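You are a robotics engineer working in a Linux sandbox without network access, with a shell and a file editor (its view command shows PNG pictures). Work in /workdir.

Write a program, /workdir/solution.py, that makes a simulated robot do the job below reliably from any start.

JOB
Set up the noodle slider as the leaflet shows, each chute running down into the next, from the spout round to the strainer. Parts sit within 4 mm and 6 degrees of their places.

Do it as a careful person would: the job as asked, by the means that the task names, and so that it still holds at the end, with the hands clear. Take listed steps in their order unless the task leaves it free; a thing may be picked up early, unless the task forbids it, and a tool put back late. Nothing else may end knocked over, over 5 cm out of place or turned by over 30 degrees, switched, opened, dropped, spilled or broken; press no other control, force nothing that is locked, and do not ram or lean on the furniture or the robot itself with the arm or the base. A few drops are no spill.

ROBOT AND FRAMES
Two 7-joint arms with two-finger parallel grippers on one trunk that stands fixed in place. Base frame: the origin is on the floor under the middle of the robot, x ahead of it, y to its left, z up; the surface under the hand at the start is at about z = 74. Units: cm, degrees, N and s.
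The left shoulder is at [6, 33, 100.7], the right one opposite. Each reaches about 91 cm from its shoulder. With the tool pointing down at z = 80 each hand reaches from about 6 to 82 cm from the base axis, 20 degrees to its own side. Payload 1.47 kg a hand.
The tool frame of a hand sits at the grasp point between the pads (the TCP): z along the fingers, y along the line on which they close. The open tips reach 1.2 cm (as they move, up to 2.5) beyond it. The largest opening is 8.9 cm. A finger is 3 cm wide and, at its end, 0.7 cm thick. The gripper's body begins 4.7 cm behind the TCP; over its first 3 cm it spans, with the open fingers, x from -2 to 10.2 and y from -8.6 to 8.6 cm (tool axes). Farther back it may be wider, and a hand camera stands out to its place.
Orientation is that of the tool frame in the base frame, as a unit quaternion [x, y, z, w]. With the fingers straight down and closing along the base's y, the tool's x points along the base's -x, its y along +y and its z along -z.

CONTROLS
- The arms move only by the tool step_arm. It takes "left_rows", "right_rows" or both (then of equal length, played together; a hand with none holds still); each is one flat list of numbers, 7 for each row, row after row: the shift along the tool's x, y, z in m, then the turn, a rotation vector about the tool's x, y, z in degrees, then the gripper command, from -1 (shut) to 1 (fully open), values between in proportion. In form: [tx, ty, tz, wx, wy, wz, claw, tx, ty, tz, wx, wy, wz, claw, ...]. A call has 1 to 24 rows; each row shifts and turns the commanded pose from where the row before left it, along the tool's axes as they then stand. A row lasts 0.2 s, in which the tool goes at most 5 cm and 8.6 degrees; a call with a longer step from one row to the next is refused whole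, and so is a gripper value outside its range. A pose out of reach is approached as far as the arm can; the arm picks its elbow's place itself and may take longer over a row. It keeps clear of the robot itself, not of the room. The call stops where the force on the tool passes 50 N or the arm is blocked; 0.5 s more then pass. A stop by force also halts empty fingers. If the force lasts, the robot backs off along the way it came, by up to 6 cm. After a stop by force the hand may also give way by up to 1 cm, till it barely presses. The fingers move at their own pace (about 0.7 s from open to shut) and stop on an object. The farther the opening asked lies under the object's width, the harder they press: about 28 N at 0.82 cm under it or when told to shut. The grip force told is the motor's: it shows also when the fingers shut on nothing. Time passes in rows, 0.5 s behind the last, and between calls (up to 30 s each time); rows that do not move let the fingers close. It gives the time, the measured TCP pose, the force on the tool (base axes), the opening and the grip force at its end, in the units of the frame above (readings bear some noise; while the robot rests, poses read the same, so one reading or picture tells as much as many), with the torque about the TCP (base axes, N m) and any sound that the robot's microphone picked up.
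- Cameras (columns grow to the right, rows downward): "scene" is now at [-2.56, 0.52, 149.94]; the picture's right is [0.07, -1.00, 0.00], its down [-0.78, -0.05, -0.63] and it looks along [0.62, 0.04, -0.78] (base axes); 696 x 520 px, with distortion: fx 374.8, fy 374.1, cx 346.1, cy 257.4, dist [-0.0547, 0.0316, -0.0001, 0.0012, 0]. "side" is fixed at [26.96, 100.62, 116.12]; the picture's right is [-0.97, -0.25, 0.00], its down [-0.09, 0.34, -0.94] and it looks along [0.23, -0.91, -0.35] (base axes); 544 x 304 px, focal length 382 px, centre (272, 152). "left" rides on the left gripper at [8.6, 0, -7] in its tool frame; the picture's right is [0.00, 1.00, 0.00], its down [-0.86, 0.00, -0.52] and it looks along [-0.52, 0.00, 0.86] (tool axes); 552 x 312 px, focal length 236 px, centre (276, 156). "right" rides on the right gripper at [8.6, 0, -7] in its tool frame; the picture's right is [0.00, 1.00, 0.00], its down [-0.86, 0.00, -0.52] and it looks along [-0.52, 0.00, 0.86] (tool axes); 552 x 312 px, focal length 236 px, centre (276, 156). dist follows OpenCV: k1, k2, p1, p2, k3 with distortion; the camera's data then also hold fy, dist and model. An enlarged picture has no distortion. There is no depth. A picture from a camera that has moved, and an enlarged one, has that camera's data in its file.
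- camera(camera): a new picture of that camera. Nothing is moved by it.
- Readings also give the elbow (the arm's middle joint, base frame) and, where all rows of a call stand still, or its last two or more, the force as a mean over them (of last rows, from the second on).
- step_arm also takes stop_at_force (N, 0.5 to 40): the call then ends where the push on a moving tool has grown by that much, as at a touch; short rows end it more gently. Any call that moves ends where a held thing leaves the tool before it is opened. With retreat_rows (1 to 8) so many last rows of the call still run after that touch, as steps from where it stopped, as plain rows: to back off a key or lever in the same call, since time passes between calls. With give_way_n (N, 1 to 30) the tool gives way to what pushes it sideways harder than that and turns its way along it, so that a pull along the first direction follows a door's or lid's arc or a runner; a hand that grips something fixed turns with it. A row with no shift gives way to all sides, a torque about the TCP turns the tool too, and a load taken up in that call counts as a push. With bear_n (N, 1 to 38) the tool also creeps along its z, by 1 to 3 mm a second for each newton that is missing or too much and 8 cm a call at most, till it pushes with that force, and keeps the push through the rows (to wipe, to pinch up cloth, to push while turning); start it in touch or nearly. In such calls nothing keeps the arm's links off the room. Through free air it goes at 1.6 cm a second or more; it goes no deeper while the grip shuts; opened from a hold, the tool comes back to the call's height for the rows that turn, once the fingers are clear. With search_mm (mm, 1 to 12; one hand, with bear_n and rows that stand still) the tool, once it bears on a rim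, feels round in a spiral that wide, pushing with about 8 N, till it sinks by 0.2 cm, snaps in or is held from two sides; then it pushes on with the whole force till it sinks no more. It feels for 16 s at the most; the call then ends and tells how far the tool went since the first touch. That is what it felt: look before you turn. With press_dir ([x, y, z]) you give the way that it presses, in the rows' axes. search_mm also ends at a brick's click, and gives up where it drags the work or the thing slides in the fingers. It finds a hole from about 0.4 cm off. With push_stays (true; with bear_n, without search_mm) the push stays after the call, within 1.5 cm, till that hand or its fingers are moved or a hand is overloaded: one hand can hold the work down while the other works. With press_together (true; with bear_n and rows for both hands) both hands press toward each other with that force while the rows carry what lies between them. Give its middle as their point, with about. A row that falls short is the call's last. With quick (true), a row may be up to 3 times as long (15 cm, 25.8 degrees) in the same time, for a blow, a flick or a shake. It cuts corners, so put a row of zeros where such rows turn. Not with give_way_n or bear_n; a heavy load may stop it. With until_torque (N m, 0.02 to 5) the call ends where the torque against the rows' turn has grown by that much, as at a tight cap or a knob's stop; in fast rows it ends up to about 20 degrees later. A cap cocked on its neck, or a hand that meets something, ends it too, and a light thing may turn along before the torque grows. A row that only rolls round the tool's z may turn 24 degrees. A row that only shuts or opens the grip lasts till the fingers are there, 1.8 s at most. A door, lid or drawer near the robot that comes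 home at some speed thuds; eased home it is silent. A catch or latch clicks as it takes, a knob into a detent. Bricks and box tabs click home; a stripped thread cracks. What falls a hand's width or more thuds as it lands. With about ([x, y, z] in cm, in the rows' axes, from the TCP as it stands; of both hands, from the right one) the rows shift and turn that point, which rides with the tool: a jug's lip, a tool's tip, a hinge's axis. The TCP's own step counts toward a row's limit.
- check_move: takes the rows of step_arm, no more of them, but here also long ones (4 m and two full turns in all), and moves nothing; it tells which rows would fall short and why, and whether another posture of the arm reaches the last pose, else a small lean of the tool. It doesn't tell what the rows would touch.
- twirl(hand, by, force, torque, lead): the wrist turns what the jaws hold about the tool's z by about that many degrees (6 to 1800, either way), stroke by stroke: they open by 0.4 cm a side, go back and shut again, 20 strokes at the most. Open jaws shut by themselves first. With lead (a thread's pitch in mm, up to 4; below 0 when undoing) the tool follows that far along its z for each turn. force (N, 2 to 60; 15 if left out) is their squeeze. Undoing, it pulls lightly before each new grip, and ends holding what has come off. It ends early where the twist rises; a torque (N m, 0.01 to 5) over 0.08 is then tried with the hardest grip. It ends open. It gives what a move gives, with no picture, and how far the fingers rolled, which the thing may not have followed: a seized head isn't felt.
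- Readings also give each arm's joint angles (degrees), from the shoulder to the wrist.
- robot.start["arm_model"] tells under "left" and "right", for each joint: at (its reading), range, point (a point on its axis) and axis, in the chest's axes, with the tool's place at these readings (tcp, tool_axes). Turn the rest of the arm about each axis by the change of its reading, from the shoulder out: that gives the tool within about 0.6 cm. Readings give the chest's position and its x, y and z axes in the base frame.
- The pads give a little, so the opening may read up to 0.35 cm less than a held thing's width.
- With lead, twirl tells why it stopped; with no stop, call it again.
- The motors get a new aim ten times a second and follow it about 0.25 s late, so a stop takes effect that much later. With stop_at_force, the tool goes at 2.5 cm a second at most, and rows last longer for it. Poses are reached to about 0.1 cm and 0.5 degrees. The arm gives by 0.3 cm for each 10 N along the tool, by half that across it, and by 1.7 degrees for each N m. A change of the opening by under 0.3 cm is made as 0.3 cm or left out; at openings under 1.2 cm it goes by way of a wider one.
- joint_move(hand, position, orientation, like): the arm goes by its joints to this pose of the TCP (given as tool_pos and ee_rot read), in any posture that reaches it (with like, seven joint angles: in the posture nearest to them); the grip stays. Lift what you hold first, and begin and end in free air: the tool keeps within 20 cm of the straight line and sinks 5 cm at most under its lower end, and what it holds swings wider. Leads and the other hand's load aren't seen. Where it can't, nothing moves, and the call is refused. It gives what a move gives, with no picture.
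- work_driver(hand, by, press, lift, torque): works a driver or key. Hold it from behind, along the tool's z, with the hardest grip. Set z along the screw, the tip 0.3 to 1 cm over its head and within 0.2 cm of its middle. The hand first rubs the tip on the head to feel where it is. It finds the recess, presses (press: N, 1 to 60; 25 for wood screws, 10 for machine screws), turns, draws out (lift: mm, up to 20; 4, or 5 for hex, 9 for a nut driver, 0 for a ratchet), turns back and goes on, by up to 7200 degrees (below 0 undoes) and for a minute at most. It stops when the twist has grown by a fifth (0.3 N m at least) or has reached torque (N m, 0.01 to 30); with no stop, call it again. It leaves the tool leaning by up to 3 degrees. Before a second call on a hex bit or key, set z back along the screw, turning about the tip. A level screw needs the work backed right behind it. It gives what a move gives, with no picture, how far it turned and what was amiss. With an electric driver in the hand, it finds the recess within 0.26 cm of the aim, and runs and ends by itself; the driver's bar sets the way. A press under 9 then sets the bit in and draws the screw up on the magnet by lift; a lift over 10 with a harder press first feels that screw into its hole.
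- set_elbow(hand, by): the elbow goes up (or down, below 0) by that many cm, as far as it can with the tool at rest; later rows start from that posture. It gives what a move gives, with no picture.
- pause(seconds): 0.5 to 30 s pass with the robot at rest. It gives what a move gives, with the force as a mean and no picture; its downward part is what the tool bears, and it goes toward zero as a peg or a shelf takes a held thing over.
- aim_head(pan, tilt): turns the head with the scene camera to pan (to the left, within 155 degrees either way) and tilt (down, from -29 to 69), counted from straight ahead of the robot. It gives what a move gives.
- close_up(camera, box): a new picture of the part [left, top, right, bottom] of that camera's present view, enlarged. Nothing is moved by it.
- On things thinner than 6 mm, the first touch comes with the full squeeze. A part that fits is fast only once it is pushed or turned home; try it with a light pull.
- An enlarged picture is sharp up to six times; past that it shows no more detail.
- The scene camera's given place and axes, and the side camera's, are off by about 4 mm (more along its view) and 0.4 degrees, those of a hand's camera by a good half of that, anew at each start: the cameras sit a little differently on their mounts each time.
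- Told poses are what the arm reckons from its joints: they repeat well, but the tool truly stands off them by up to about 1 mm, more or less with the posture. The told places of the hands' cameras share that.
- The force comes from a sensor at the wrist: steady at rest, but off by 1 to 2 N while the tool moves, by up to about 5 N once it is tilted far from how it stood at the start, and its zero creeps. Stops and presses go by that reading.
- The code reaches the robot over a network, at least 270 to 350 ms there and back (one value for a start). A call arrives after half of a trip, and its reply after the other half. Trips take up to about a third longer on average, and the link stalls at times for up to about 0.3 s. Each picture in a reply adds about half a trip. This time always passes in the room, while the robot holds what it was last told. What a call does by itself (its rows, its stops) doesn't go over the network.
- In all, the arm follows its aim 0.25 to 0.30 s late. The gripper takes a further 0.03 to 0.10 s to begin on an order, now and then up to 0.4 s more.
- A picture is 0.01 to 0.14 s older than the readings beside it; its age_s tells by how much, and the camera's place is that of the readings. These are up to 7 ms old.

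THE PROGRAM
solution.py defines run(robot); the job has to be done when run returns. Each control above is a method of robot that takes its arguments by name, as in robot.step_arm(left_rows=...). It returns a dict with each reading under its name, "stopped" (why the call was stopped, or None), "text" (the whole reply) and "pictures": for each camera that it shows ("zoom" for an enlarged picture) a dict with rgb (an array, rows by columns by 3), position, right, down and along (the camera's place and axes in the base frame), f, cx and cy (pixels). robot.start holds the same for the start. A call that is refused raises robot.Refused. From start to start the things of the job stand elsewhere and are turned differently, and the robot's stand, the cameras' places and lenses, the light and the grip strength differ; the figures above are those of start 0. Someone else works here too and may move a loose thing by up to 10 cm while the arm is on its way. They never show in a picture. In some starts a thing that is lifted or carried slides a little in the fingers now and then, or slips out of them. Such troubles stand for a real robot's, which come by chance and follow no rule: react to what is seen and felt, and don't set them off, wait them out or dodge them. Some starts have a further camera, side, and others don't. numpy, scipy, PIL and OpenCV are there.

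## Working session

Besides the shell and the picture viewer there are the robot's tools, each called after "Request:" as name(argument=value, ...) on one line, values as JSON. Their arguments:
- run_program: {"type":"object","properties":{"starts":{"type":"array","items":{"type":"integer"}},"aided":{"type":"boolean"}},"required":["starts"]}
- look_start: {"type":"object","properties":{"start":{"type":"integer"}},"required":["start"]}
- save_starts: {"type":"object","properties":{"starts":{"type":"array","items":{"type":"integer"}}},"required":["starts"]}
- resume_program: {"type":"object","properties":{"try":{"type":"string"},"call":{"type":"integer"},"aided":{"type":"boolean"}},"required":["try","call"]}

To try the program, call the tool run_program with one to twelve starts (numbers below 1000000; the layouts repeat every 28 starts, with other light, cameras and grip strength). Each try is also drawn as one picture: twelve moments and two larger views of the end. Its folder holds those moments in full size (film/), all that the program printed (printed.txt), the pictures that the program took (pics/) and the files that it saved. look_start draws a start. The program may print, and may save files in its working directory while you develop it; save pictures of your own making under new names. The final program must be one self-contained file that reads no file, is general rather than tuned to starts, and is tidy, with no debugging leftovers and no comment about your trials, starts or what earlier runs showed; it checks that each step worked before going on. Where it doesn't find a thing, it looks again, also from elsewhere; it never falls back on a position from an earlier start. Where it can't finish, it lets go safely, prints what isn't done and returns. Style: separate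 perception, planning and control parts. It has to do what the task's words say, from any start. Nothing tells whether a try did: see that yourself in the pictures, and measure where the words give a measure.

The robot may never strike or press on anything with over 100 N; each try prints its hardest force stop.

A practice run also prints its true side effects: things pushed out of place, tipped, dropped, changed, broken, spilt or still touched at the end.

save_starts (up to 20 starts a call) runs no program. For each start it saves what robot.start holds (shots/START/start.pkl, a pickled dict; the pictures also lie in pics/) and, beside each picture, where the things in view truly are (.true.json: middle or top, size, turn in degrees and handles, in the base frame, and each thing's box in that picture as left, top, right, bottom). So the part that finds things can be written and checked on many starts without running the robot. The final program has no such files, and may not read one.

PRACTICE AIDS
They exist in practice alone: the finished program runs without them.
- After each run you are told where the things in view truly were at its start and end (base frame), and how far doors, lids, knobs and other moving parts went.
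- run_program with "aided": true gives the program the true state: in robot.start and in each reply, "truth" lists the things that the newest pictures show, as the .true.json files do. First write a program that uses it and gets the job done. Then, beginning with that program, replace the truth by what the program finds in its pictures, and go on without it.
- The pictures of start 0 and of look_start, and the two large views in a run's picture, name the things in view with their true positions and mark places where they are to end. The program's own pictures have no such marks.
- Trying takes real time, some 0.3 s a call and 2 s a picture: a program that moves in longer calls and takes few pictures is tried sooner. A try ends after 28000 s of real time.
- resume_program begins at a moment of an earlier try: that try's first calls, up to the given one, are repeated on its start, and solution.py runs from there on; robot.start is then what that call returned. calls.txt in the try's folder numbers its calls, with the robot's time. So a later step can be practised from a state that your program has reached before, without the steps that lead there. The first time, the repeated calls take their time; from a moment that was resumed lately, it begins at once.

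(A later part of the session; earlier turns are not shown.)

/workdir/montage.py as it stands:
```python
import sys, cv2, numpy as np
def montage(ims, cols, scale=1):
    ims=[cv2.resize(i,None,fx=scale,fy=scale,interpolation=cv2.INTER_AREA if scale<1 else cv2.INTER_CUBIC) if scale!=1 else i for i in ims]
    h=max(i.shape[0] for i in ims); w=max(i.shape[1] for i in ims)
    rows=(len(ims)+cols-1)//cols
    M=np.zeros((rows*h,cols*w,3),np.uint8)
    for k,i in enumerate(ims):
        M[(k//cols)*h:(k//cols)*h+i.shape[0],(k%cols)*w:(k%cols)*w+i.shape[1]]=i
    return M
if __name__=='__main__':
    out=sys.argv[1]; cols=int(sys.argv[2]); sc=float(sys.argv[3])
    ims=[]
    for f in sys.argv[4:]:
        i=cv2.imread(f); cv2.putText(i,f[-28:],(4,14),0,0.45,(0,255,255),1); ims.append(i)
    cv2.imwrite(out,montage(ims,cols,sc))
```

```bash
cd /workdir && cat src/50_control.py src/20_models.py; cat dbg_a.py debug_tail.py
```

```text
# ------------------------------------------------------------------- control

FULL_OPENING = 8.88


class Trouble(Exception):
    """A step did not go as planned."""


class Link:
    """The robot's controls and its newest readings."""

    def __init__(self, robot):
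        self.robot, self.readings = robot, dict(robot.start)

    def call(self, control, **arguments):
        try:
            reply = getattr(self.robot, control)(**arguments)
        except self.robot.Refused as refusal:
            raise Trouble(f"{control} was refused: {refusal}") from refusal
        self.readings.update(reply)
        return reply

    def tool_pose(self, side):
        return make_pose(self.readings[f"{side}_tool_pos"], Rotation.from_quat(self.readings[f"{side}_ee_rot"]).as_matrix())


class Arm:
    def __init__(self, link, side):
        self.link, self.side = link, side
        self.opening = FULL_OPENING       # as last asked for
        self.thing = None                 # what it holds
        self.hold = None                  # that thing's pose in the tool frame,
        self.girth = None                 # its width between the pads,
        self.origin = None                # and where it lay, unless it came from the other hand

    @property
    def pose(self):
        return self.link.tool_pose(self.side)

    @property
    def width(self):
        return self.link.readings[f"{self.side}_grip_width"]

    @property
    def upward_force(self):
        return self.link.readings[f"{self.side}_contact_force"][2]

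    @property
    def twisted(self):
        """Whether the upper arm has rolled over, which leaves the shoulder's joints near their limits."""
        return abs(self.link.readings[f"{self.side}_joint angles"][2]) > 60

    @property
    def load(self):
        return Load(self.girth, self.thing.kind.shape, self.hold) if self.thing else Load(max(self.opening, self.width))

    @property
    def bodies(self):
        """Its fingers and what they hold."""
        held = [(self.thing.kind.shape, self.pose @ self.hold)] if self.thing else []
        return [(finger_shape(round(self.width, 1)), self.pose), *held]

    def grip(self, thing, girth):
        self.set_opening(0)
        if abs(self.width - girth) > 0.5:
            raise Trouble(f"the fingers didn't shut on the {thing.name}")
        self.thing, self.hold, self.girth = thing, invert(self.pose) @ thing.pose, girth
        self.origin, thing.held_by = None if thing.held_by else thing.pose, self

    def part_with(self):
        """Notes that this hand no longer holds its thing, and gives that."""
        thing, self.thing = self.thing, None
        if thing.held_by is self:
            thing.pose, thing.held_by = self.pose @ self.hold, None
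        return thing

    def play(self, poses, **options):
        """Leads the tool through the poses, one to a row; tells why it stopped, or None."""
        claw = 2 * self.opening / FULL_OPENING - 1
        for chunk in np.array_split(np.array(poses), -(-len(poses) // 24)):
            steps = [invert(a) @ b for a, b in zip([self.pose, *chunk], chunk)]
            rows = [float(value) for step in steps for value in (*step[:3, 3] / 100, *rotation_vector(step), claw)]
            stopped = self.link.call("step_arm", **{f"{self.side}_rows": rows}, **options)["stopped"]
            if self.thing and ("left the tool" in str(stopped) or self.width < self.girth - 0.7):
                thing = self.part_with()
                thing.pose, thing.lost, thing.astray = shift(z=TABLE - thing.kind.shape.bottom(thing.pose)) @ thing.pose, True, True
                raise Trouble(f"the {thing.name} slipped out of the fingers")
            if stopped:
                return stopped
            if distance_between(self.pose, chunk[-1]) > 1.2 or angle_between(self.pose, chunk[-1]) > 3:
                return "it fell short"
        return None

    def move(self, *waypoints, pace=3.6):
        """Goes through free air, easing in and out of each waypoint; pace is the longest row."""
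        poses = []
        for start, goal in zip((self.pose, *waypoints), waypoints):
            length, angle = sweep_between(self.side, start, goal)
            count = int(np.pi / 2 * max(length / pace, angle / 6.0)) + 1
            poses += list(poses_between(self.side, start, goal, (1 - np.cos(np.linspace(0, np.pi, count + 1)[1:])) / 2))
        stopped = self.play(poses)
        if stopped:
            raise Trouble(f"the {self.side} arm stopped: {stopped}")

    def slide(self, offset, pace, **options):
        """Shifts the tool without turning it, then rests so that the force reads true."""
        count = int(np.linalg.norm(offset) / pace) + 1
        shares = [*np.linspace(0, 1, count + 1)[1:], 1, 1]
        return self.play([shift(*share * np.asarray(offset)) @ self.pose for share in shares], **options)

    def lower_onto(self, point, target):
        """Lowers a point of the tool frame onto the target. The arm rounds steps under a millimetre,
        so each correction goes together with a step up or down."""
        for rise in (0.3, 0) * 3:
            self.slide(target + rise * Z - apply(self.pose, point), pace=0.4)
            if rise == 0 and np.linalg.norm((target - apply(self.pose, point))[:2]) < 0.035:
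                return

    def poke(self, target, entry, most_unloaded):
        """Lowers the held part's foot onto the target in short steps, minding the force. It pushes the part
        home if it goes in, and else comes back up. Gives the height at which it was borne; 0 for home."""
        foot = self.hold[:3, 3]
        self.lower_onto(foot, target + (entry + 0.45) * Z)
        unloaded, sunk = min(self.upward_force, most_unloaded), 0
        while sunk < entry + 1.4:
            step = 0.25 if sunk else 0.45
            self.slide(-step * Z, pace=0.15)
            sunk += step
            height, push = apply(self.pose, foot)[2] - target[2], self.upward_force - unloaded
            if push > (3 if height > 0.62 * entry else 10):
                break
        home = push > 3 and height < min(0.35, 0.7 * entry)
        self.slide((max(0.04 * push, 0.12) if home else sunk + 0.3) * Z, pace=0.4)
        return 0 if home else height + 0.02 * push

    def insert(self, tool, offsets):
        """Tries the held part at offsets from where this tool pose puts it, as long as it comes down on the
        seat's rim; tells whether it went home."""
        entry, target = self.thing.kind.entry, (tool @ self.hold)[:3, 3]
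        if self.feel(shift(z=entry + 0.9) @ tool, force=5, pace=0.5):
            self.slide(1.0 * Z, pace=0.5)
            return False
        self.slide(0 * Z, pace=1)
        most_unloaded = self.upward_force + 1.5
        for offset in offsets:
            height = self.poke(target + offset, entry, most_unloaded)
            if height == 0 or abs(height - entry) > 0.5:
                break
        return height == 0

    def feel(self, goal, force, pace):
        """Goes straight towards the goal; tells whether a touch ended the move."""
        count = int(max(distance_between(self.pose, goal) / pace, angle_between(self.pose, goal) / 2)) + 1
        poses = poses_between(self.side, self.pose, goal, np.linspace(0, 1, count + 1)[1:])
        return self.play(poses, stop_at_force=force) is not None

    def set_opening(self, opening):
        self.opening = min(opening, FULL_OPENING)
        self.play([self.pose] * 2)

    def raise_elbow(self):
        """Brings the elbow back up to where the planner counts on it, if it has drifted off."""
        elbow = self.link.readings[f"{self.side}_elbow"]
        highest = postures(self.side, self.pose).links[0, 0]
        if np.linalg.norm(highest - elbow) > 10:
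            self.link.call("set_elbow", hand=self.side, by=float(max(highest[2] - elbow[2], 0) + 1))

    def jump(self, goal):
        """Goes by the joints, into the posture that the planner counts on."""
        self.link.call("joint_move", hand=self.side, position=goal[:3, 3].tolist(),
                       orientation=Rotation.from_matrix(goal[:3, :3]).as_quat().tolist(),
                       like=postures(self.side, goal).joints[0].tolist())

# --------------------------------------------------------------- part models

WOOD, BEECH, BLUE, GREEN, PALE, RED, YELLOW, GREY, WHITE, DARK, TEAL = range(11)

PEG_LENGTH = 1.3
PEG_HALF = 0.59
HOLE_HALF = 0.625
PLATE_TOP = 2.0
RIM_HEIGHT = 0.75
PILLAR_LENGTHS = (5.6, 10.1, 14.6, 19.1)
RISER_LENGTH = 20.6
PUMP_HEIGHT = 4.0
CHUTE_LEVEL = 3.86
CHUTE_SLOPE = np.degrees(np.arctan(1 / 8))

# Places on the base, in its own frame: x along its long side, the tank towards -x and -y.
CUP_SEAT = shift(-10.6, 5.65, PLATE_TOP)
STRAINER_SEAT = shift(-3.1, -6.35, PLATE_TOP)
PUMP_SEAT = shift(-10.6, -6.35, PLATE_TOP)
HOLDER_HOLES = [shift(x, 0, 2) for x in np.linspace(-10.8, 10.8, 5)]
PILLAR_HOLES = [shift(4.0, 0.65) @ turn(Z, 90 * k) @ shift(1.5, -7.0, PLATE_TOP) for k in range(4)]


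def hole_mark(pose):
    return moved(squared([(HOLE_HALF, 0), (HOLE_HALF, 0.003)], DARK), pose)


def socket(half, height, colour):
    return squared([(HOLE_HALF, 1.4), (HOLE_HALF, 0), (half, 0), (half, height)], colour)


def base_shape():
    floor, top = PLATE_TOP, RIM_HEIGHT
    ring = lathe([(2.6, 0), (2.6, top), (2.3, top), (2.3, 0)], WHITE, closed=True)
    frame = squared([(2.55, 0), (2.55, top), (2.25, top), (2.25, 0)], WHITE, closed=True)
    tank = loft([rectangle(7.8, 3.9, floor), rectangle(7.8, 3.9, 5.2), rectangle(7.5, 3.6, 5.2),
                 rectangle(7.5, 3.6, floor)], BLUE, closed=True)
    return Shape([block((-15, -10.65, 0), (15, 10.65, floor), BLUE), moved(tank, shift(-6.9, -6.35)),
                  moved(ring, CUP_SEAT), moved(ring, STRAINER_SEAT), moved(frame, PUMP_SEAT),
                  *map(hole_mark, PILLAR_HOLES)])


def rod_shape(length, radius, colour, nodes=0):
    """A round rod with a square peg on each end and, as a bamboo pillar, pale nodes."""
    profile, colours = [(radius, PEG_LENGTH)], []
    for k in range(nodes):
        z = PEG_LENGTH + (k + 0.5) * (length - 2 * PEG_LENGTH) / nodes
        profile += [(radius, z - 0.14), (radius + 0.05, z), (radius, z + 0.14)]
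        colours += [colour, PALE, PALE]
    body = lathe(profile + [(radius, length - PEG_LENGTH)], colours + [colour])
    peg = [(PEG_HALF - 0.14, 0), (PEG_HALF, 0.24), (PEG_HALF, PEG_LENGTH)]
    return Shape([body, squared(peg, colour), squared([(h, length - z) for h, z in peg], colour)])


def chute_shape():
    """Its socket stands on the origin; the trough runs down towards +x and is closed at -x."""
    end, inner, outer = 7.7, 1.8, 2.1

    def section(corners):
        return [[(x, r * np.cos(a), CHUTE_LEVEL - x / 8 - 0.975 * r * np.sin(a)) for x, r in corners]
                for a in np.linspace(0, np.pi, 15)]

    trough = loft(section([(-end, inner), (end, inner), (end, outer), (-end, outer)]), [PALE, GREEN, GREEN, GREEN])
    wall = loft(np.swapaxes(section([(-end, inner), (0.3 - end, inner)]), 0, 1), GREEN)
    return Shape([trough, wall, socket(1.19, 1.85, GREEN)])


def spout_shape():
    """Its socket stands on the origin and its nozzle at +x."""
    span, level = 7.6, 3.25
    quarter = np.linspace(0, 90, 5)
    rising = [shift(z=2.2)] + [shift(0.75, 0, level - 0.75) @ turn(Y, a) @ shift(-0.75) for a in quarter]
    falling = [shift(span - 1.1, 0, level - 1.1) @ turn(Y, 90 + a) @ shift(-1.1) for a in quarter]
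    path = rising + falling + [shift(span, 0, 1.2) @ turn(Y, 180)]
    tube = loft([apply(pose, circle(0.71, 0, 16)) for pose in path], WHITE)
    nozzle = moved(lathe([(0.91, 0), (0.91, 1.2)], WHITE), shift(span))
    shape = Shape([tube, nozzle, socket(1.11, 2.2, WHITE)])
    shape.hulls[:1] = [tube[0][:6 * 16], tube[0][5 * 16:7 * 16], tube[0][6 * 16:]]
    return shape


def bowl_shape(height, colour):
    """A cup or strainer: straight up to its waist, flaring from there to the rim, which is eased inside."""
    foot, waist, rim, wall = 2.24, 0.8, 2.8, 0.31
    eased = [(rim - wall + r, height - z) for r, z in ((0.02, 0), (0.005, 0.008), (-0.005, 0.024))]
    return Shape([lathe([(foot, 0), (foot, waist), (rim, height), *eased, (foot - wall, waist), (foot - wall, 0.33)], colour)])


def pump_shape():
    return Shape([squared([(2.2, 0), (2.2, PUMP_HEIGHT), (HOLE_HALF, PUMP_HEIGHT), (HOLE_HALF, 2.6)], GREY)])


def holder_shape():
    return Shape([block((-13, -3.6, 0), (13, 3.6, 2), BEECH), *map(hole_mark, HOLDER_HOLES)])


def leaflet_shape():
    """A card that leans back on its stand; its lower edge lies along x, the stand at +y."""
    return Shape([loft([[(x, 0, 0), (x, 19.3, 0), (x, 14.9, 26.4)] for x in (-21, 21)], WHITE)])


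def carton_shape():
    return Shape([block((-17, -11.5, 0), (17, 11.5, 9.5), TEAL)])


def finger_reach(opening):
    """How far the finger tips lie beyond the TCP; they swing on a parallel linkage."""
    return np.sqrt(5.5 ** 2 - (opening / 2 - 0.9) ** 2) - 3.0


def finger_boxes(opening):
    """The fingers and their links as (low, high) corners in the tool frame."""
    tip, inner = finger_reach(opening), opening / 2
    one = np.array([[(-1.55, inner, tip - 4.0), (1.55, inner + 0.7, tip)],
                    [(-0.8, inner + 0.7, tip - 4.0), (0.8, inner + 1.4, tip - 0.85)],
                    [(-1.3, inner + 0.3, tip - 6.6), (1.3, inner + 2.6, tip - 4.0)],
                    [(-0.7, inner + 2.0, -8.5), (0.7, 5.0 + 0.42 * opening, tip - 5.2)]])
    return np.concatenate([one, np.sort(one * (1, -1, 1), axis=1)])


HAND_BOXES = np.array([[(-2.4, -5.4, -8.0), (2.6, 5.4, -4.5)], [(-3.6, -5.3, -15.0), (3.6, 5.3, -8.0)],
                       [(-5.7, -1.9, -12.2), (-3.0, 1.9, -7.8)], [(-3.8, -5.2, -18.0), (3.8, 5.2, -15.0)],
                       [(7.2, -1.5, -10.0), (11.0, 1.5, -6.0)], [(3.6, -0.7, -13.0), (8.0, 0.7, -8.6)]])


@cache
def finger_shape(opening):
    return Shape([block(low, high, DARK) for low, high in finger_boxes(opening)])


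HAND_SHAPE = Shape([block(low, high, DARK) for low, high in (*HAND_BOXES, [(-5, -5, -30), (5, 5, -18)])])
LIMB_SHAPE = Shape([lathe([(6, -9), (10, -4), (10, 27), (6, 35)], DARK)])      # with the berth that the robot gives it


def hand_bodies(tool, opening):
    return [(finger_shape(round(opening, 1)), tool), (HAND_SHAPE, tool)]

_SHAPES = {"base": BASE, "holder": HOLDER, "leaflet": LEAFLET, "carton": CARTON, "riser": RISER, "cup": CUP, "strainer": STRAINER, "pump": PUMP, "chute": CHUTE, "spout": SPOUT, **{f"p{k}": p for k, p in enumerate(PILLARS)}}
def _name(shape):
    for n, k in _SHAPES.items():
        if k.shape is shape: return n
    return round(float(np.abs(shape.corners[:, 1]).min() * 2), 1)
_fit_pose = fit_pose
_last = [None]
def fit_pose(views, shape, guess, spread, others=(), axes=None):
    fit = _fit_pose(views, shape, guess, spread, others, axes)
    fit.record = dict(views=[v.number for v in views], shape=_name(shape), guess=guess, spread=spread, others=[(_name(s), p) for s, p in others],
                      screens=[[(_name(s), p) for s, p in v.screens] for v in views], axes=axes, pose=fit.pose, quality=fit.quality, support=fit.support, firmness=fit.firmness, stage=_stage[-1])
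    _LOG.append(("fit", fit.record)); _last[0] = fit
    return fit
_credit = credit
def credit(views, shape, fit, others):
    c = _credit(views, shape, fit, others); _last[0] = fit; fit.record["credit"] = c
    return c
_stage = [""]
_out = open("detail.txt", "w")
def _say(*a):
    print(*a, file=_out, flush=True)
def _staged(cls, name):
    old = getattr(cls, name)
    def new(self, *a, **k):
        _stage.append(name)
        try: return old(self, *a, **k)
        finally: _stage.pop()
    setattr(cls, name, new)
def _before(cls, name, first):
    old = getattr(cls, name)
    def new(self, *a, **k):
        first(self, *a, **k); return old(self, *a, **k)
    setattr(cls, name, new)
_init = Trouble.__init__
def _trouble(self, text):
    _say("   !! call", _calls[0], text); _init(self, text)
Trouble.__init__ = _trouble
def _delta(a, b): return "d%s r%s" % (b[:3, 3] - a[:3, 3], rotation_vector(b @ invert(a)).round(1))
def _fitline(tag):
    f = _last[0]; r = f.record
    _say("  ", tag, "v", r["views"], "q %.2f f %.2f s %.2f c %.2f" % (f.quality, f.firmness, f.support, r.get("credit", -1)), _delta(r["guess"], f.pose))
_calls = [0]
def _called(self, reply, control, **k):
    _calls[0] += 1
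    if reply.get("stopped"): _say("   stop at call", _calls[0], reply["stopped"][:110])
    for line in reply["text"].split("\n"):
        if "out of reach" in line or "sound" in line or "heard" in line: _say("   NOTE call", _calls[0], line[:200])
    if control == "joint_move": _say("   jump call", _calls[0], _posture(_job[0].arms[k["hand"]]))
    if control == "set_elbow": _say("   elbow by %.1f" % k["by"], _posture(_job[0].arms[k["hand"]]))
    if "truth" in reply: _LOG.append(("truth", _calls[0], reply["truth"]))
    if _calls[0] % 100 == 0: _pk.dump(_LOG, open("log.pkl", "wb"))
_wrap(Link, "call", _called)
_job = [None]
_wrap(Job, "__init__", lambda self, r, robot: _job.__setitem__(0, self))
_old_update = Scene.update
def _show(t): return (t.name[:9], *np.round(t.centre, 1).tolist(), round(heading(t.pose[:, 0])), round(tilt_of(t.pose)))
def _update(self, views):
    before = {t: t.pose for t in self.fixtures + self.parts}
    _old_update(self, views)
    _say("   survey v", views[0].number, "lost", [t.name for t in before if t.lost], "changed", [_show(t) for t in before if t.pose is not before[t]])
Scene.update = _update
_wrap(Scene, "review", lambda self, r, thing, views: thing.lost and _fitline("review lost " + thing.name))
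_wrap(Scene, "traces_of", lambda self, r, part, views: _say("   traces of", part.name, np.round(r, 1).tolist()))
_wrap(Scene, "locate", lambda self, r, part, views: (_say("   locate v", [v.number for v in views], "LOST" if part.lost else _show(part)), _fitline("  last fit")))
def _cal(self, r):
    _say(*[(c, e[:3, 3], rotation_vector(e)) for c, e in self.eyes.errors.items()], self.scene.base.pose[:3, 3], heading(self.scene.base.pose[:, 0]))
_wrap(Job, "calibrate", _cal)
_before(Job, "mount", lambda self, step: _say("==", step.name, "call", _calls[0], "t", self.link.readings["clock"]))
_before(Job, "put_down", lambda self, arm: _say("   PUT DOWN call", _calls[0]))
_before(Job, "hand_over", lambda self, arm, step: _say("   HANDOVER call", _calls[0]))
_before(Job, "set_in", lambda self, arm, goal: _say("   set in at", goal[:3, 3], "call", _calls[0]))
_wrap(Planner, "handover", lambda self, h, side, g: h and self.thing.held_by and _say("   meeting", apply(h.pose, self.thing.kind.shape.centre), "cost %.1f" % h.cost, "slants %.0f %.0f" % (180 - tilt_of(h.pose @ g.pose), 180 - tilt_of(h.pose @ h.grasp.pose)), "lean %.0f" % (180 - tilt_of(h.grasp.pose))))
_wrap(Scene, "measure", lambda self, r, *a, **k: _fitline("measure"))
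_wrap(Scene, "measure_hold", lambda self, r, kind, views, tool, hold: (_fitline("hold"), r is not None and (distance_between(r, hold) > 0.4 or angle_between(r, hold) > 4) and _say("   HOLD MOVED", _delta(hold, r))))
_wrap(Scene, "measure_seat", lambda self, r, *a, **k: _fitline("seat"))
_wrap(Job, "approach", lambda self, t, *a: _say("   plan", t.side, "cost %.1f gap %.2f w %.2f slant %.0f" % (t.cost, t.room[0], t.grasp.width, 180 - tilt_of(t.tool)), "set by", self.plan.setting.side, _posture(self.arms[t.side])))
def _posture(arm):
    p = postures(arm.side, arm.pose)
    return "J %s model J7 %.0f elbow off %.0f" % (np.round(arm.link.readings[arm.side + "_joint angles"]).astype(int), p.joints[0, 6], np.linalg.norm(p.links[0, 0] - arm.link.readings[arm.side + "_elbow"]))
_wrap(Job, "let_go", lambda self, r, arm: _say("   left at", _posture(arm)))
_wrap(Arm, "set_opening", lambda self, r, o: _say("   opening %.2f ->" % o, self.width, "F", self.link.readings[self.side + "_contact_force"], "call", _calls[0]))
_wrap(Arm, "feel", lambda self, r, goal, **k: r and _say("   feel", r, _delta(goal, self.pose), "F", self.link.readings[self.side + "_contact_force"], "M", self.link.readings[self.side + "_moment"]))
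_trace = []
_wrap(Arm, "lower_onto", lambda self, r, point, goal: (_trace.clear(), _trace.extend([apply(self.pose, point) - goal, round(self.upward_force, 1)])))
_wrap(Arm, "slide", lambda self, r, *a, **k: _trace.append(round(float(self.upward_force), 1)))
_wrap(Arm, "poke", lambda self, r, target, entry, most: _say("   poke", r == 0, "%.2f" % r, apply(self.pose, self.hold[:3, 3]) - target, "<%.1f" % most, *_trace))
def _sits(self, r, step, pose):
    if _stage[-1] != "find":
        place = step.kind.nearest(self.place_of(step) @ step.sags[0], pose)
        _say("   SITS", r, apply(pose, step.kind.shape.centre) - apply(place, step.kind.shape.centre), rotation_vector(pose @ invert(place)).round(1))
_wrap(Scene, "sits_right", _sits)
for _n in ("review", "find", "locate", "measure", "measure_hold", "measure_seat"): _staged(Scene, _n)
_staged(Job, "calibrate")


# ---- debug hooks (practice only)
import pickle as _pk, time as _tm, traceback as _tb
np.set_printoptions(precision=2, suppress=True, linewidth=200)
_LOG = []
def _wrap(cls, name, after):
    old = getattr(cls, name)
    def new(self, *a, **k):
        r = old(self, *a, **k); after(self, r, *a, **k); return r
    setattr(cls, name, new)
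_N = [0]
def _saw(self, view, camera, box=None):
    _N[0] += 1; view.number = _N[0]
    cv2.imwrite(f"v{_N[0]:03d}.png", np.ascontiguousarray(view.rgb[:, :, ::-1]).astype(np.uint8))
    _LOG.append(("view", _N[0], camera, view.focal, view.middle, view.pose, view.tone, self.errors[camera].copy()))
_wrap(Eyes, "view", _saw)
_run = run
def run(robot):
    t = _tm.time()
    try:
        _run(robot)
    except Exception:
        print(_tb.format_exc()[-350:]); _tb.print_exc(file=open("trace.txt", "w"))
    _pk.dump(_LOG, open("log.pkl", "wb"))
    print("real", round(_tm.time() - t), "cpu", round(_tm.process_time()))
```

```bash
cd /workdir && cat dev.py sh.py; sed -n 1,140p runs/029_start7/detail.txt | cut -c1-220
```

```text
import glob,json,pickle,time,os
for _f in sorted(glob.glob('/workdir/src/*.py')):
    if os.path.basename(_f)<os.environ.get('UPTO','99'): exec(compile(open(_f).read(),_f,'exec'))
from montage import montage
np.set_printoptions(precision=2,suppress=True,linewidth=200)
def load(f): return pickle.load(open(f,'rb'))
def undist(p):
    if 'dist' not in p: return p
    K=np.array([[p['f'],0,p['cx']-.5],[0,p['fy'],p['cy']-.5],[0,0,1]]); K2=K.copy(); K2[1,1]=p['f']
    return {**p,'rgb':cv2.undistort(p['rgb'],K,np.array(p['dist']),None,K2)}
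def mkview(p,corr=np.eye(4)):
    if isinstance(p,str): p=load(p)
    p=undist(p); return View(p,camera_pose(p)@corr,table_tone(p['rgb'],TABLE_TONE))
def overlay(v,bodies,others=(),scale=1.0,text=''):
    im=cv2.resize(np.ascontiguousarray(v.rgb[:,:,::-1].clip(0,255).astype(np.uint8)),None,fx=scale,fy=scale,interpolation=cv2.INTER_CUBIC)
    for S,T in bodies:
        pts=visible_edges(v,S,T,others)[0]
        for u in v.project(apply(T,pts)): cv2.circle(im,tuple(np.round(((u+.5)*scale-.5)*8).astype(int).tolist()),4,(255,0,255),-1,cv2.LINE_AA,3)
    cv2.putText(im,text,(4,14),0,.45,(0,255,255),1)
    return im
def truth(st):
    d={}
    for f in glob.glob(f'/workdir/shots/{st}/pics/*.true.json'):
        for t in json.load(open(f))['things']: d[(t['name'],tuple(t['centre']))]=t
    return list(d.values())
def tpose(t,S):
    return shift(t['centre'][0],t['centre'][1],t['foot_top_z'][0])@turn(Z,t['yaw'])@shift(-S.centre[0],-S.centre[1])
KINDS={'shortest pillar':PILLARS[0],'short pillar':PILLARS[1],'tall pillar':PILLARS[2],'tallest pillar':PILLARS[3],'noodle chute':CHUTE,'water pump':PUMP,'noodle strainer':STRAINER,'dipping cup':CUP,'riser pipe':RISER,'water spout':SPOUT,'slider base':BASE,'pillar holder':HOLDER,'slider leaflet':LEAFLET}
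def true_things(st): return [Thing(t['name'],KINDS[t['name']],tpose(t,KINDS[t['name']].shape)) for t in truth(st)]
def run_views(d):
    out={}
    for e in load(f'runs/{d}/log.pkl'):
        if e[0]=='view':
            _,n,cam,f,mid,pose,tone,err=e
            v=View({'rgb':cv2.imread(f'runs/{d}/v{n:03d}.png')[:,:,::-1],'f':f,'cx':mid[0]+.5,'cy':mid[1]+.5},pose,tone); v.camera=cam; v.error=err; out[n]=v
    return out
SH={"base": BASE, "holder": HOLDER, "leaflet": LEAFLET, "carton": CARTON, "riser": RISER, "cup": CUP, "strainer": STRAINER, "pump": PUMP, "chute": CHUTE, "spout": SPOUT, **{f"p{k}": p for k, p in enumerate(PILLARS)}}
def shp(n): return SH[n].shape if isinstance(n,str) else finger_shape(n)
def run_fits(d): return [e[1] for e in load(f'runs/{d}/log.pkl') if e[0]=='fit']
def unpack(r,V):
    vs=[V[n] for n in r['views']]
    for v,s in zip(vs,r['screens']): v.screens=[(shp(n),p) for n,p in s]
    return vs,shp(r['shape']),[(shp(n),p) for n,p in r['others']]
from dev import *
import sys
ims=[]
for a in sys.argv[2:]:
    d,ns=a.split(':'); d='0%s_start%s'%tuple(d.split('/')); V=run_views(d); F=run_fits(d)
    for n in map(int,ns.split(',')):
        rs=[r for r in F if n in r['views'] and r['stage']!='update']
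        if not rs: ims.append(overlay(V[n],[],text=str(n))); continue
        r=max(rs,key=lambda r:r['support']); vs,S,o=unpack(r,V)
        ims.append(overlay(V[n],[(S,r['pose'])],o,text='%d %s %s q%.2f c%.2f'%(n,r['stage'],r['shape'],r['quality'],r.get('credit',-1))))
cv2.imwrite('tmp/m1.png',montage(ims,int(sys.argv[1])))
   jump call 2 J [-40 -31   0 120   0  91 -40] model J7 -40 elbow off 0
   jump call 4 J [-39 -31   0 120   0  90 -40] model J7 -40 elbow off 0
   survey v 1 lost [] changed [('base', 45.1, 0.4, 76.5, -90, 0), ('carton', 78.0, -54.2, 78.7, 88, 0), ('leaflet', 74.1, -7.1, 87.1, -108, 0), ('pillar ho', 52.6, 34.9, 74.9, 90, 0), ('chute', 39.9, -32.1, 76.4, -103, 0
('scene', array([ 0.12, -0.35, -0.14]), array([ 0.01,  0.23, -0.16])) ('left', array([-0.02,  0.2 ,  0.19]), array([-0.07,  0.17,  0.05])) ('right', array([-0.19,  0.01,  0.18]), array([-0.02, -0.09, -0.01])) [45.42 -0.0
   survey v 15 lost [] changed [('carton', 78.7, -54.9, 78.6, 88, 0), ('leaflet', 74.6, -7.6, 87.2, -108, 0), ('pillar ho', 52.9, 34.4, 75.0, 90, 0), ('chute', 40.4, -32.7, 76.5, -103, 0), ('chute', 52.0, -25.2, 76.4, -9
== dipping cup call 42 t 99.3
   seat v [19, 20] q 0.72 f 0.66 s 0.39 c -1.00 d[-0.05  0.07 -0.05] r[-0.   0.  -0.1]
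   measure v [21] q 0.89 f 0.80 s 0.29 c 0.89 d[-0.07  0.11  0.03] r[ 0.2 -0.2 -0.1]
   plan left cost 0.1 gap 1.80 w 5.50 slant 0 set by left J [ 10 -10 -23 144  -6  45  35] model J7 31 elbow off 2
   measure v [22] q 0.87 f 0.86 s 0.31 c 0.87 d[-0.01 -0.01 -0.01] r[0.  0.  0.6]
   opening 0.00 -> 5.48 F [0.3, 0.3, 0.0] call 54
   set in at [51.03 10.64 75.93] call 55
   hold v [23] q 0.81 f 0.68 s 0.29 c 0.81 d[ 0.04 -0.07  0.05] r[-0.1 -0.   0.1]
   stop at call 57 stopped in row 9 (left hand): the held thing left the tool; the commanded pose is now the measured one
   NOTE call 57 heard: thud
   !! call 57 the dipping cup slipped out of the fingers
   opening 1.00 -> 1.01 F [0.2, 0.6, -0.1] call 58
   survey v 24 lost ['dipping cup'] changed []
   traces of dipping cup [[42.0, 45.7, 77.5]]
   locate v [32, 33, 34] ('dipping c', 42.3, 46.0, 76.9, 19, 95)
     last fit v [32, 33, 34] q 0.57 f 0.55 s 0.26 c 0.57 d[0.15 0.01 0.  ] r[ 0.1 -1.4  2.6]
== dipping cup call 79 t 182.0
   seat v [35, 36] q 0.88 f 0.78 s 0.43 c -1.00 d[-0.09  0.01 -0.03] r[ 0.2 -0.  -0.2]
   elbow by 5.6 J [ 114  -32 -158  108   21   79 -138] model J7 -145 elbow off 5
   measure v [37] q 0.46 f 0.27 s 0.14 c 0.46 d[-0.   -0.36 -0.49] r[0.2 3.4 2. ]
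   measure v [38] q 0.42 f 0.25 s 0.13 c 0.42 d[ 0.28 -0.08  0.07] r[-0.3  2.1  6. ]
   measure v [39] q 0.39 f 0.18 s 0.13 c 0.36 d[0.2  0.89 0.06] r[ 0.3 -3.6  0.5]
   measure v [40] q 0.44 f 0.26 s 0.15 c 0.44 d[ 0.15 -0.61 -0.09] r[-0.1  3.9  4.5]
   measure v [41] q 0.40 f 0.16 s 0.16 c 0.33 d[ 0.03  0.85 -0.12] r[ 0.7 -3.   1.2]
   !! call 96 the dipping cup doesn't stay in its place
   opening 8.33 -> 8.32 F [0.3, 0.7, 0.1] call 97
   jump call 99 J [-40 -31   0 120   0  91 -40] model J7 -40 elbow off 0
   review lost dipping cup v [43, 44, 45] q 0.41 f 0.11 s 0.13 c 0.21 d[-0.81  0.01 -0.02] r[-0.  -0.   0.8]
   survey v 42 lost ['dipping cup'] changed []
   traces of dipping cup [[42.1, 46.0, 77.7]]
   locate v [50, 51, 52] ('dipping c', 42.2, 46.6, 77.0, -156, 95)
     last fit v [50, 51, 52] q 0.57 f 0.51 s 0.26 c 0.57 d[ 0.05  0.01 -0.  ] r[ 0.8 -5.6 -0.7]
== dipping cup call 119 t 286.8
   seat v [53, 54] q 0.74 f 0.64 s 0.38 c -1.00 d[ 0.18 -0.18  0.17] r[-0.1 -0.   0.2]
   measure v [55] q 0.47 f 0.24 s 0.17 c 0.47 d[ 0.18 -0.9  -1.14] r[-1.5 -1.2 -0.4]
   plan left cost 0.3 gap 1.80 w 4.90 slant 4 set by right J [-57  -5  39 144  -1  40  90] model J7 94 elbow off 2
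   measure v [56] q 0.38 f 0.32 s 0.11 c 0.38 d[ 0.17 -0.3   0.05] r[-0.9  3.2  0.6]
   opening 0.00 -> 5.52 F [0.2, 0.8, -0.4] call 134
   !! call 134 the fingers didn't shut on the dipping cup
   opening 6.52 -> 6.49 F [0.3, 1.2, -0.3] call 135
   review lost dipping cup v [58, 59, 60] q 0.34 f 0.23 s 0.07 c 0.34 d[0.55 0.61 0.03] r[-0. -0. -2.]
   survey v 57 lost ['dipping cup'] changed []
   traces of dipping cup [[42.5, 46.2, 77.1]]
   locate v [65, 66, 67] ('dipping c', 42.2, 46.6, 76.7, -98, 96)
     last fit v [65, 66, 67] q 0.51 f 0.45 s 0.23 c 0.51 d[-0.01  0.08 -0.01] r[-1.   0.6 -0.3]
== dipping cup call 158 t 380.1
   seat v [68, 69] q 0.77 f 0.69 s 0.39 c -1.00 d[-0.02  0.03  0.05] r[-0.1  0.1 -0.1]
   measure v [70] q 0.43 f 0.16 s 0.13 c 0.33 d[-0.27 -0.54  0.05] r[-7.3  4.   5.3]
   plan left cost 2.1 gap 1.80 w 5.42 slant 19 set by right J [-43   9  14 124  10  64  61] model J7 59 elbow off 1
   measure v [71] q 0.35 f 0.13 s 0.09 c 0.26 d[-0.24 -0.1  -0.3 ] r[0.5 1.7 0.6]
   opening 0.00 -> 5.44 F [0.1, 0.6, 3.1] call 172
   stop at call 173 stopped in row 6 (left hand): the held thing left the tool; the commanded pose is now the measured one
   !! call 173 the dipping cup slipped out of the fingers
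   opening 2.89 -> 2.88 F [0.4, 0.5, 0.0] call 174
   survey v 72 lost ['dipping cup'] changed []
   traces of dipping cup [[41.7, 44.4, 77.1]]
   locate v [80, 81, 82] ('dipping c', 41.9, 44.3, 76.9, -3, 95)
     last fit v [80, 81, 82] q 0.58 f 0.54 s 0.28 c 0.58 d[ 0.02 -0.01  0.01] r[-0.8  2.2  0.2]
== dipping cup call 197 t 475.6
   seat v [83, 84] q 0.75 f 0.71 s 0.40 c -1.00 d[-0.01 -0.03  0.  ] r[-0.1  0.   0.1]
   measure v [85] q 0.49 f 0.27 s 0.19 c 0.49 d[-0.1   0.99 -1.26] r[ 3.2 -0.6  0.2]
   plan left cost 0.7 gap 1.80 w 4.90 slant 3 set by right J [ -16   -8   -2  149    4   37 -107] model J7 -107 elbow off 0
   measure v [86] q 0.38 f 0.29 s 0.09 c 0.38 d[-0.41  0.22  0.1 ] r[ 0.1  1.8 -1.9]
   opening 0.00 -> 5.35 F [0.4, 0.8, -0.5] call 211
   HANDOVER call 212
   hold v [87] q 0.40 f 0.29 s 0.12 c 0.40 d[-0.29 -0.    0.36] r[-5.8  0.2 -3. ]
   HOLD MOVED d[-0.01  0.28 -0.37] r[-0.6  5.8  2.9]
   meeting [34.   32.   88.99] cost 5.1 slants 68 28 lean 0
   hold v [88] q 0.36 f 0.27 s 0.08 c 0.33 d[-0.02  0.07 -0.02] r[-0.2  0.8  0.6]
   measure v [89] q 0.39 f 0.23 s 0.14 c 0.39 d[ 0.01  0.41 -0.55] r[-7.6 -3.1  3. ]
   measure v [90] q 0.36 f 0.22 s 0.12 c 0.36 d[-0.12  0.08 -0.15] r[-1.1 -0.1 -3.5]
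   plan right cost 2.1 gap 0.29 w 5.50 slant 19 set by right J [  92   33  -38   82   33   56 -134] model J7 -121 elbow off 6
   measure v [91] q 0.24 f 0.17 s 0.12 c 0.21 d[ 0.29 -0.21  0.09] r[-1.2  0.5  0.6]
   opening 0.00 -> 5.56 F [1.2, 0.0, -0.2] call 226
   opening 6.95 -> 6.95 F [0.4, 1.3, 0.0] call 227
   left at J [-30   9 -18 133  40  99  26] model J7 28 elbow off 1
   set in at [51.1  10.48 76.1 ] call 230
   hold v [92] q 0.36 f 0.18 s 0.16 c 0.32 d[ 1.02  0.06 -0.18] r[ 1.  -1.  -1.8]
   HOLD MOVED d[-1.01 -0.03  0.23] r[-0.9 -1.6  1.4]
   hold v [93] q 0.18 f 0.15 s 0.07 c 0.14 d[ 0.09 -0.02  0.12] r[ 0.7  0.5 -0.5]
   poke False 0.61 [0.   0.04 1.15] <1.2 [ 0.    0.01 -0.03] -0.5 1.7 4.8 -0.3
   hold v [94] q 0.20 f 0.15 s 0.08 c 0.18 d[-1.04  0.97  0.19] r[ 8.7 11.1  1.2]
   poke False 0.64 [-0.12  0.02  1.23] <1.3 [-0.07  0.07  0.02] -0.2 1.8 5.1 -0.8
   poke False 0.65 [-0.02 -0.07  1.17] <1.3 [ 0.05 -0.05  0.03] -0.2 1.4 5.0 -0.8
   poke False 0.65 [-0.06 -0.    1.19] <1.3 [-0.01  0.02  0.01] -0.7 2.0 4.8 -0.6
   poke False 0.65 [-0.08  0.01  1.16] <1.3 [ 0.02 -0.   -0.  ] -0.3 1.6 5.2 -0.5
   poke False 0.64 [-0.03 -0.    1.14] <1.3 [ 0.01 -0.01 -0.03] -0.3 2.3 4.9 -0.2
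   poke False 0.65 [-0.04 -0.    1.11] <1.3 [ 0.02  0.09 -0.04] -0.4 2.0 5.4 -0.4
   poke False 0.61 [-0.04  0.04  1.12] <1.3 [-0.01  0.01  0.02] -0.1 2.1 5.6 -0.3
   hold v [95] q 0.22 f 0.16 s 0.09 c 0.20 d[-0.92  0.78  0.18] r[ 6.8  9.  -0.7]
   !! call 297 the dipping cup doesn't show well in the fingers
   PUT DOWN call 297
   hold v [96] q 0.28 f 0.19 s 0.08 c 0.28 d[-0.02  0.43 -0.81] r[3.8 0.1 1.1]
   set in at [32.   32.   73.99] call 299
   hold v [97] q 0.20 f 0.16 s 0.08 c 0.17 d[-0.03  0.05  0.02] r[1.6 1.1 0.8]
   hold v [98] q 0.31 f 0.15 s 0.17 c 0.24 d[ 0.32 -0.06  0.43] r[-2.4 -3.2  2.4]
   poke True 0.00 [ 0.09  0.01 -0.33] <1.1 [ 0.    0.02 -0.01] -0.1 -0.2 -0.2 -0.1 0.0 3.1 5.6 8.9 3.9
   hold v [99] q 0.43 f 0.35 s 0.16 c 0.43 d[ 0.72 -1.3  -0.26] r[-7.4 -3.3 -1.2]
   HOLD MOVED d[1.41 0.12 2.69] r[-1.   8.   1.1]
   hold v [100] q 0.43 f 0.33 s 0.14 c 0.43 d[-0.01  0.01  0.02] r[ 0.2  0.4 -0.2]
   poke False -1.07 [-0.06  0.01  1.19] <1.1 [-0.02  0.02 -0.11] 0.0 0.1 -0.1 -0.3 -0.1 0.1 0.3 -0.4 -0.5
   hold v [101] q 0.39 f 0.30 s 0.14 c 0.39 d[-0.03  0.08  0.11] r[0.3 0.4 0.2]
   poke False -0.97 [-0.01  0.06  1.29] <1.4 [-0.01  0.01  0.03] -0.2 -0.2 -0.7 -0.1 -0.2 -0.4 -0.4 -0.2 -0.1
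   hold v [102] q 0.40 f 0.28 s 0.13 c 0.40 d[ 0.09  0.05 -0.05] r[-0.4 -0.4 -1.4]
   poke False -0.99 [-0.01  0.04  1.3 ] <1.2 [0.06 0.05 0.08] -0.3 -0.5 -0.3 -0.3 0.2 -0.3 -0.7 -0.4 -0.2
   hold v [103] q 0.42 f 0.30 s 0.14 c 0.42 d[ 0.04  0.13 -0.03] r[ 0.7 -0.3  1. ]
   poke False -0.95 [-0.02  0.09  1.21] <1.1 [-0.   -0.01  0.07] -0.2 -0.1 -0.4 -0.8 -0.4 -0.1 -0.2 -0.1 0.0
   hold v [104] q 0.42 f 0.29 s 0.14 c 0.42 d[ 0.03 -0.17  0.02] r[-0.6 -0.2  0.2]
   poke False -1.05 [0.02 0.02 1.17] <1.0 [ 0.04  0.02 -0.05] -0.1 -0.4 -0.5 -0.7 -0.5 -0.1 -0.7 -0.5 -0.3
   hold v [105] q 0.36 f 0.26 s 0.12 c 0.36 d[0.03 0.03 0.07] r[ 0.5 -0.3  0.3]
   poke False -0.98 [0.02 0.07 1.31] <0.9 [ 0.01 -0.01  0.06] 0.1 -0.1 -0.2 -0.4 -0.4 -0.5 -0.5 -0.3 -0.3
   !! call 410 the dipping cup doesn't go in
   set in at [32.   32.   73.99] call 410
   hold v [106] q 0.39 f 0.30 s 0.13 c 0.39 d[ 0.19 -0.21  0.11] r[-0.9 -1.2 -0.5]
   hold v [107] q 0.38 f 0.27 s 0.13 c 0.38 d[ 0.25 -0.02 -0.05] r[ 0.2 -2.2 -0.7]
   poke False -1.02 [-0.03  0.03  1.22] <1.2 [ 0.01 -0.    0.02] -0.3 -0.6 -0.3 -0.5 -0.2 -0.3 -0.4 -0.5 -0.7
   hold v [108] q 0.42 f 0.32 s 0.14 c 0.42 d[-0.05  0.09  0.18] r[0.  1.  0.4]
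   poke False -1.04 [ 0.03 -0.01  1.21] <1.2 [-0.01 -0.02  0.03] -0.5 -0.3 -0.3 -0.6 -0.3 -0.5 -0.8 -0.6 -0.3
   hold v [109] q 0.39 f 0.30 s 0.13 c 0.39 d[-0.08 -0.04 -0.01] r[-0.3  0.8 -0.1]
   poke False -1.02 [-0.05  0.1   1.19] <1.0 [-0.01  0.01  0.  ] -0.4 -0.5 -0.5 -0.4 -0.3 -0.4 -0.3 -0.3 -0.4
   hold v [110] q 0.40 f 0.30 s 0.13 c 0.40 d[ 0.1  -0.04  0.06] r[-0.6  0.1 -0.5]
   poke False -1.02 [0.06 0.   1.27] <1.1 [0.01 0.   0.03] -0.1 -0.3 -0.3 -0.5 -0.2 -0.6 -0.4 0.1 -0.7
   hold v [111] q 0.40 f 0.30 s 0.13 c 0.40 d[ 0.3  -0.09 -0.04] r[-0.5 -2.3 -0.8]
   poke False -1.07 [0.   0.07 1.14] <1.2 [-0.03  0.02 -0.04] -0.6 -0.1 -0.3 -1.1 -0.7 -0.4 -0.4 -0.5 -1.0
   hold v [112] q 0.42 f 0.33 s 0.14 c 0.42 d[ 0.24 -0.08  0.09] r[-0.  -1.1  0.6]
   poke False -1.02 [0.01 0.02 1.2 ] <0.8 [ 0.01 -0.02 -0.04] -0.3 -0.4 -0.3 -0.5 -0.4 -0.6 -0.7 -0.4 -0.7
   hold v [113] q 0.40 f 0.34 s 0.14 c 0.40 d[-0.05 -0.02 -0.02] r[-0.4  0.4  0.3]
   poke False -1.00 [-0.04  0.06  1.22] <0.9 [-0.01 -0.    0.04] -0.3 -0.3 -0.6 -0.3 -0.5 -0.8 -0.6 -0.2 -0.4
   !! call 515 the dipping cup doesn't go in
   opening 7.08 -> 7.03 F [0.3, -0.6, -0.5] call 517
   left at J [ 80  66 -53  38  58  92  61] model J7 73 elbow off 5
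   opening 8.03 -> 8.04 F [0.5, -0.5, -0.6] call 519
   jump call 522 J [-40 -31   0 120   0  91 -40] model J7 -40 elbow off 0
   survey v 114 lost ['dipping cup'] changed []
   traces of dipping cup [[35.4, 27.6, 76.8], [35.6, 27.6, 76.8]]
```

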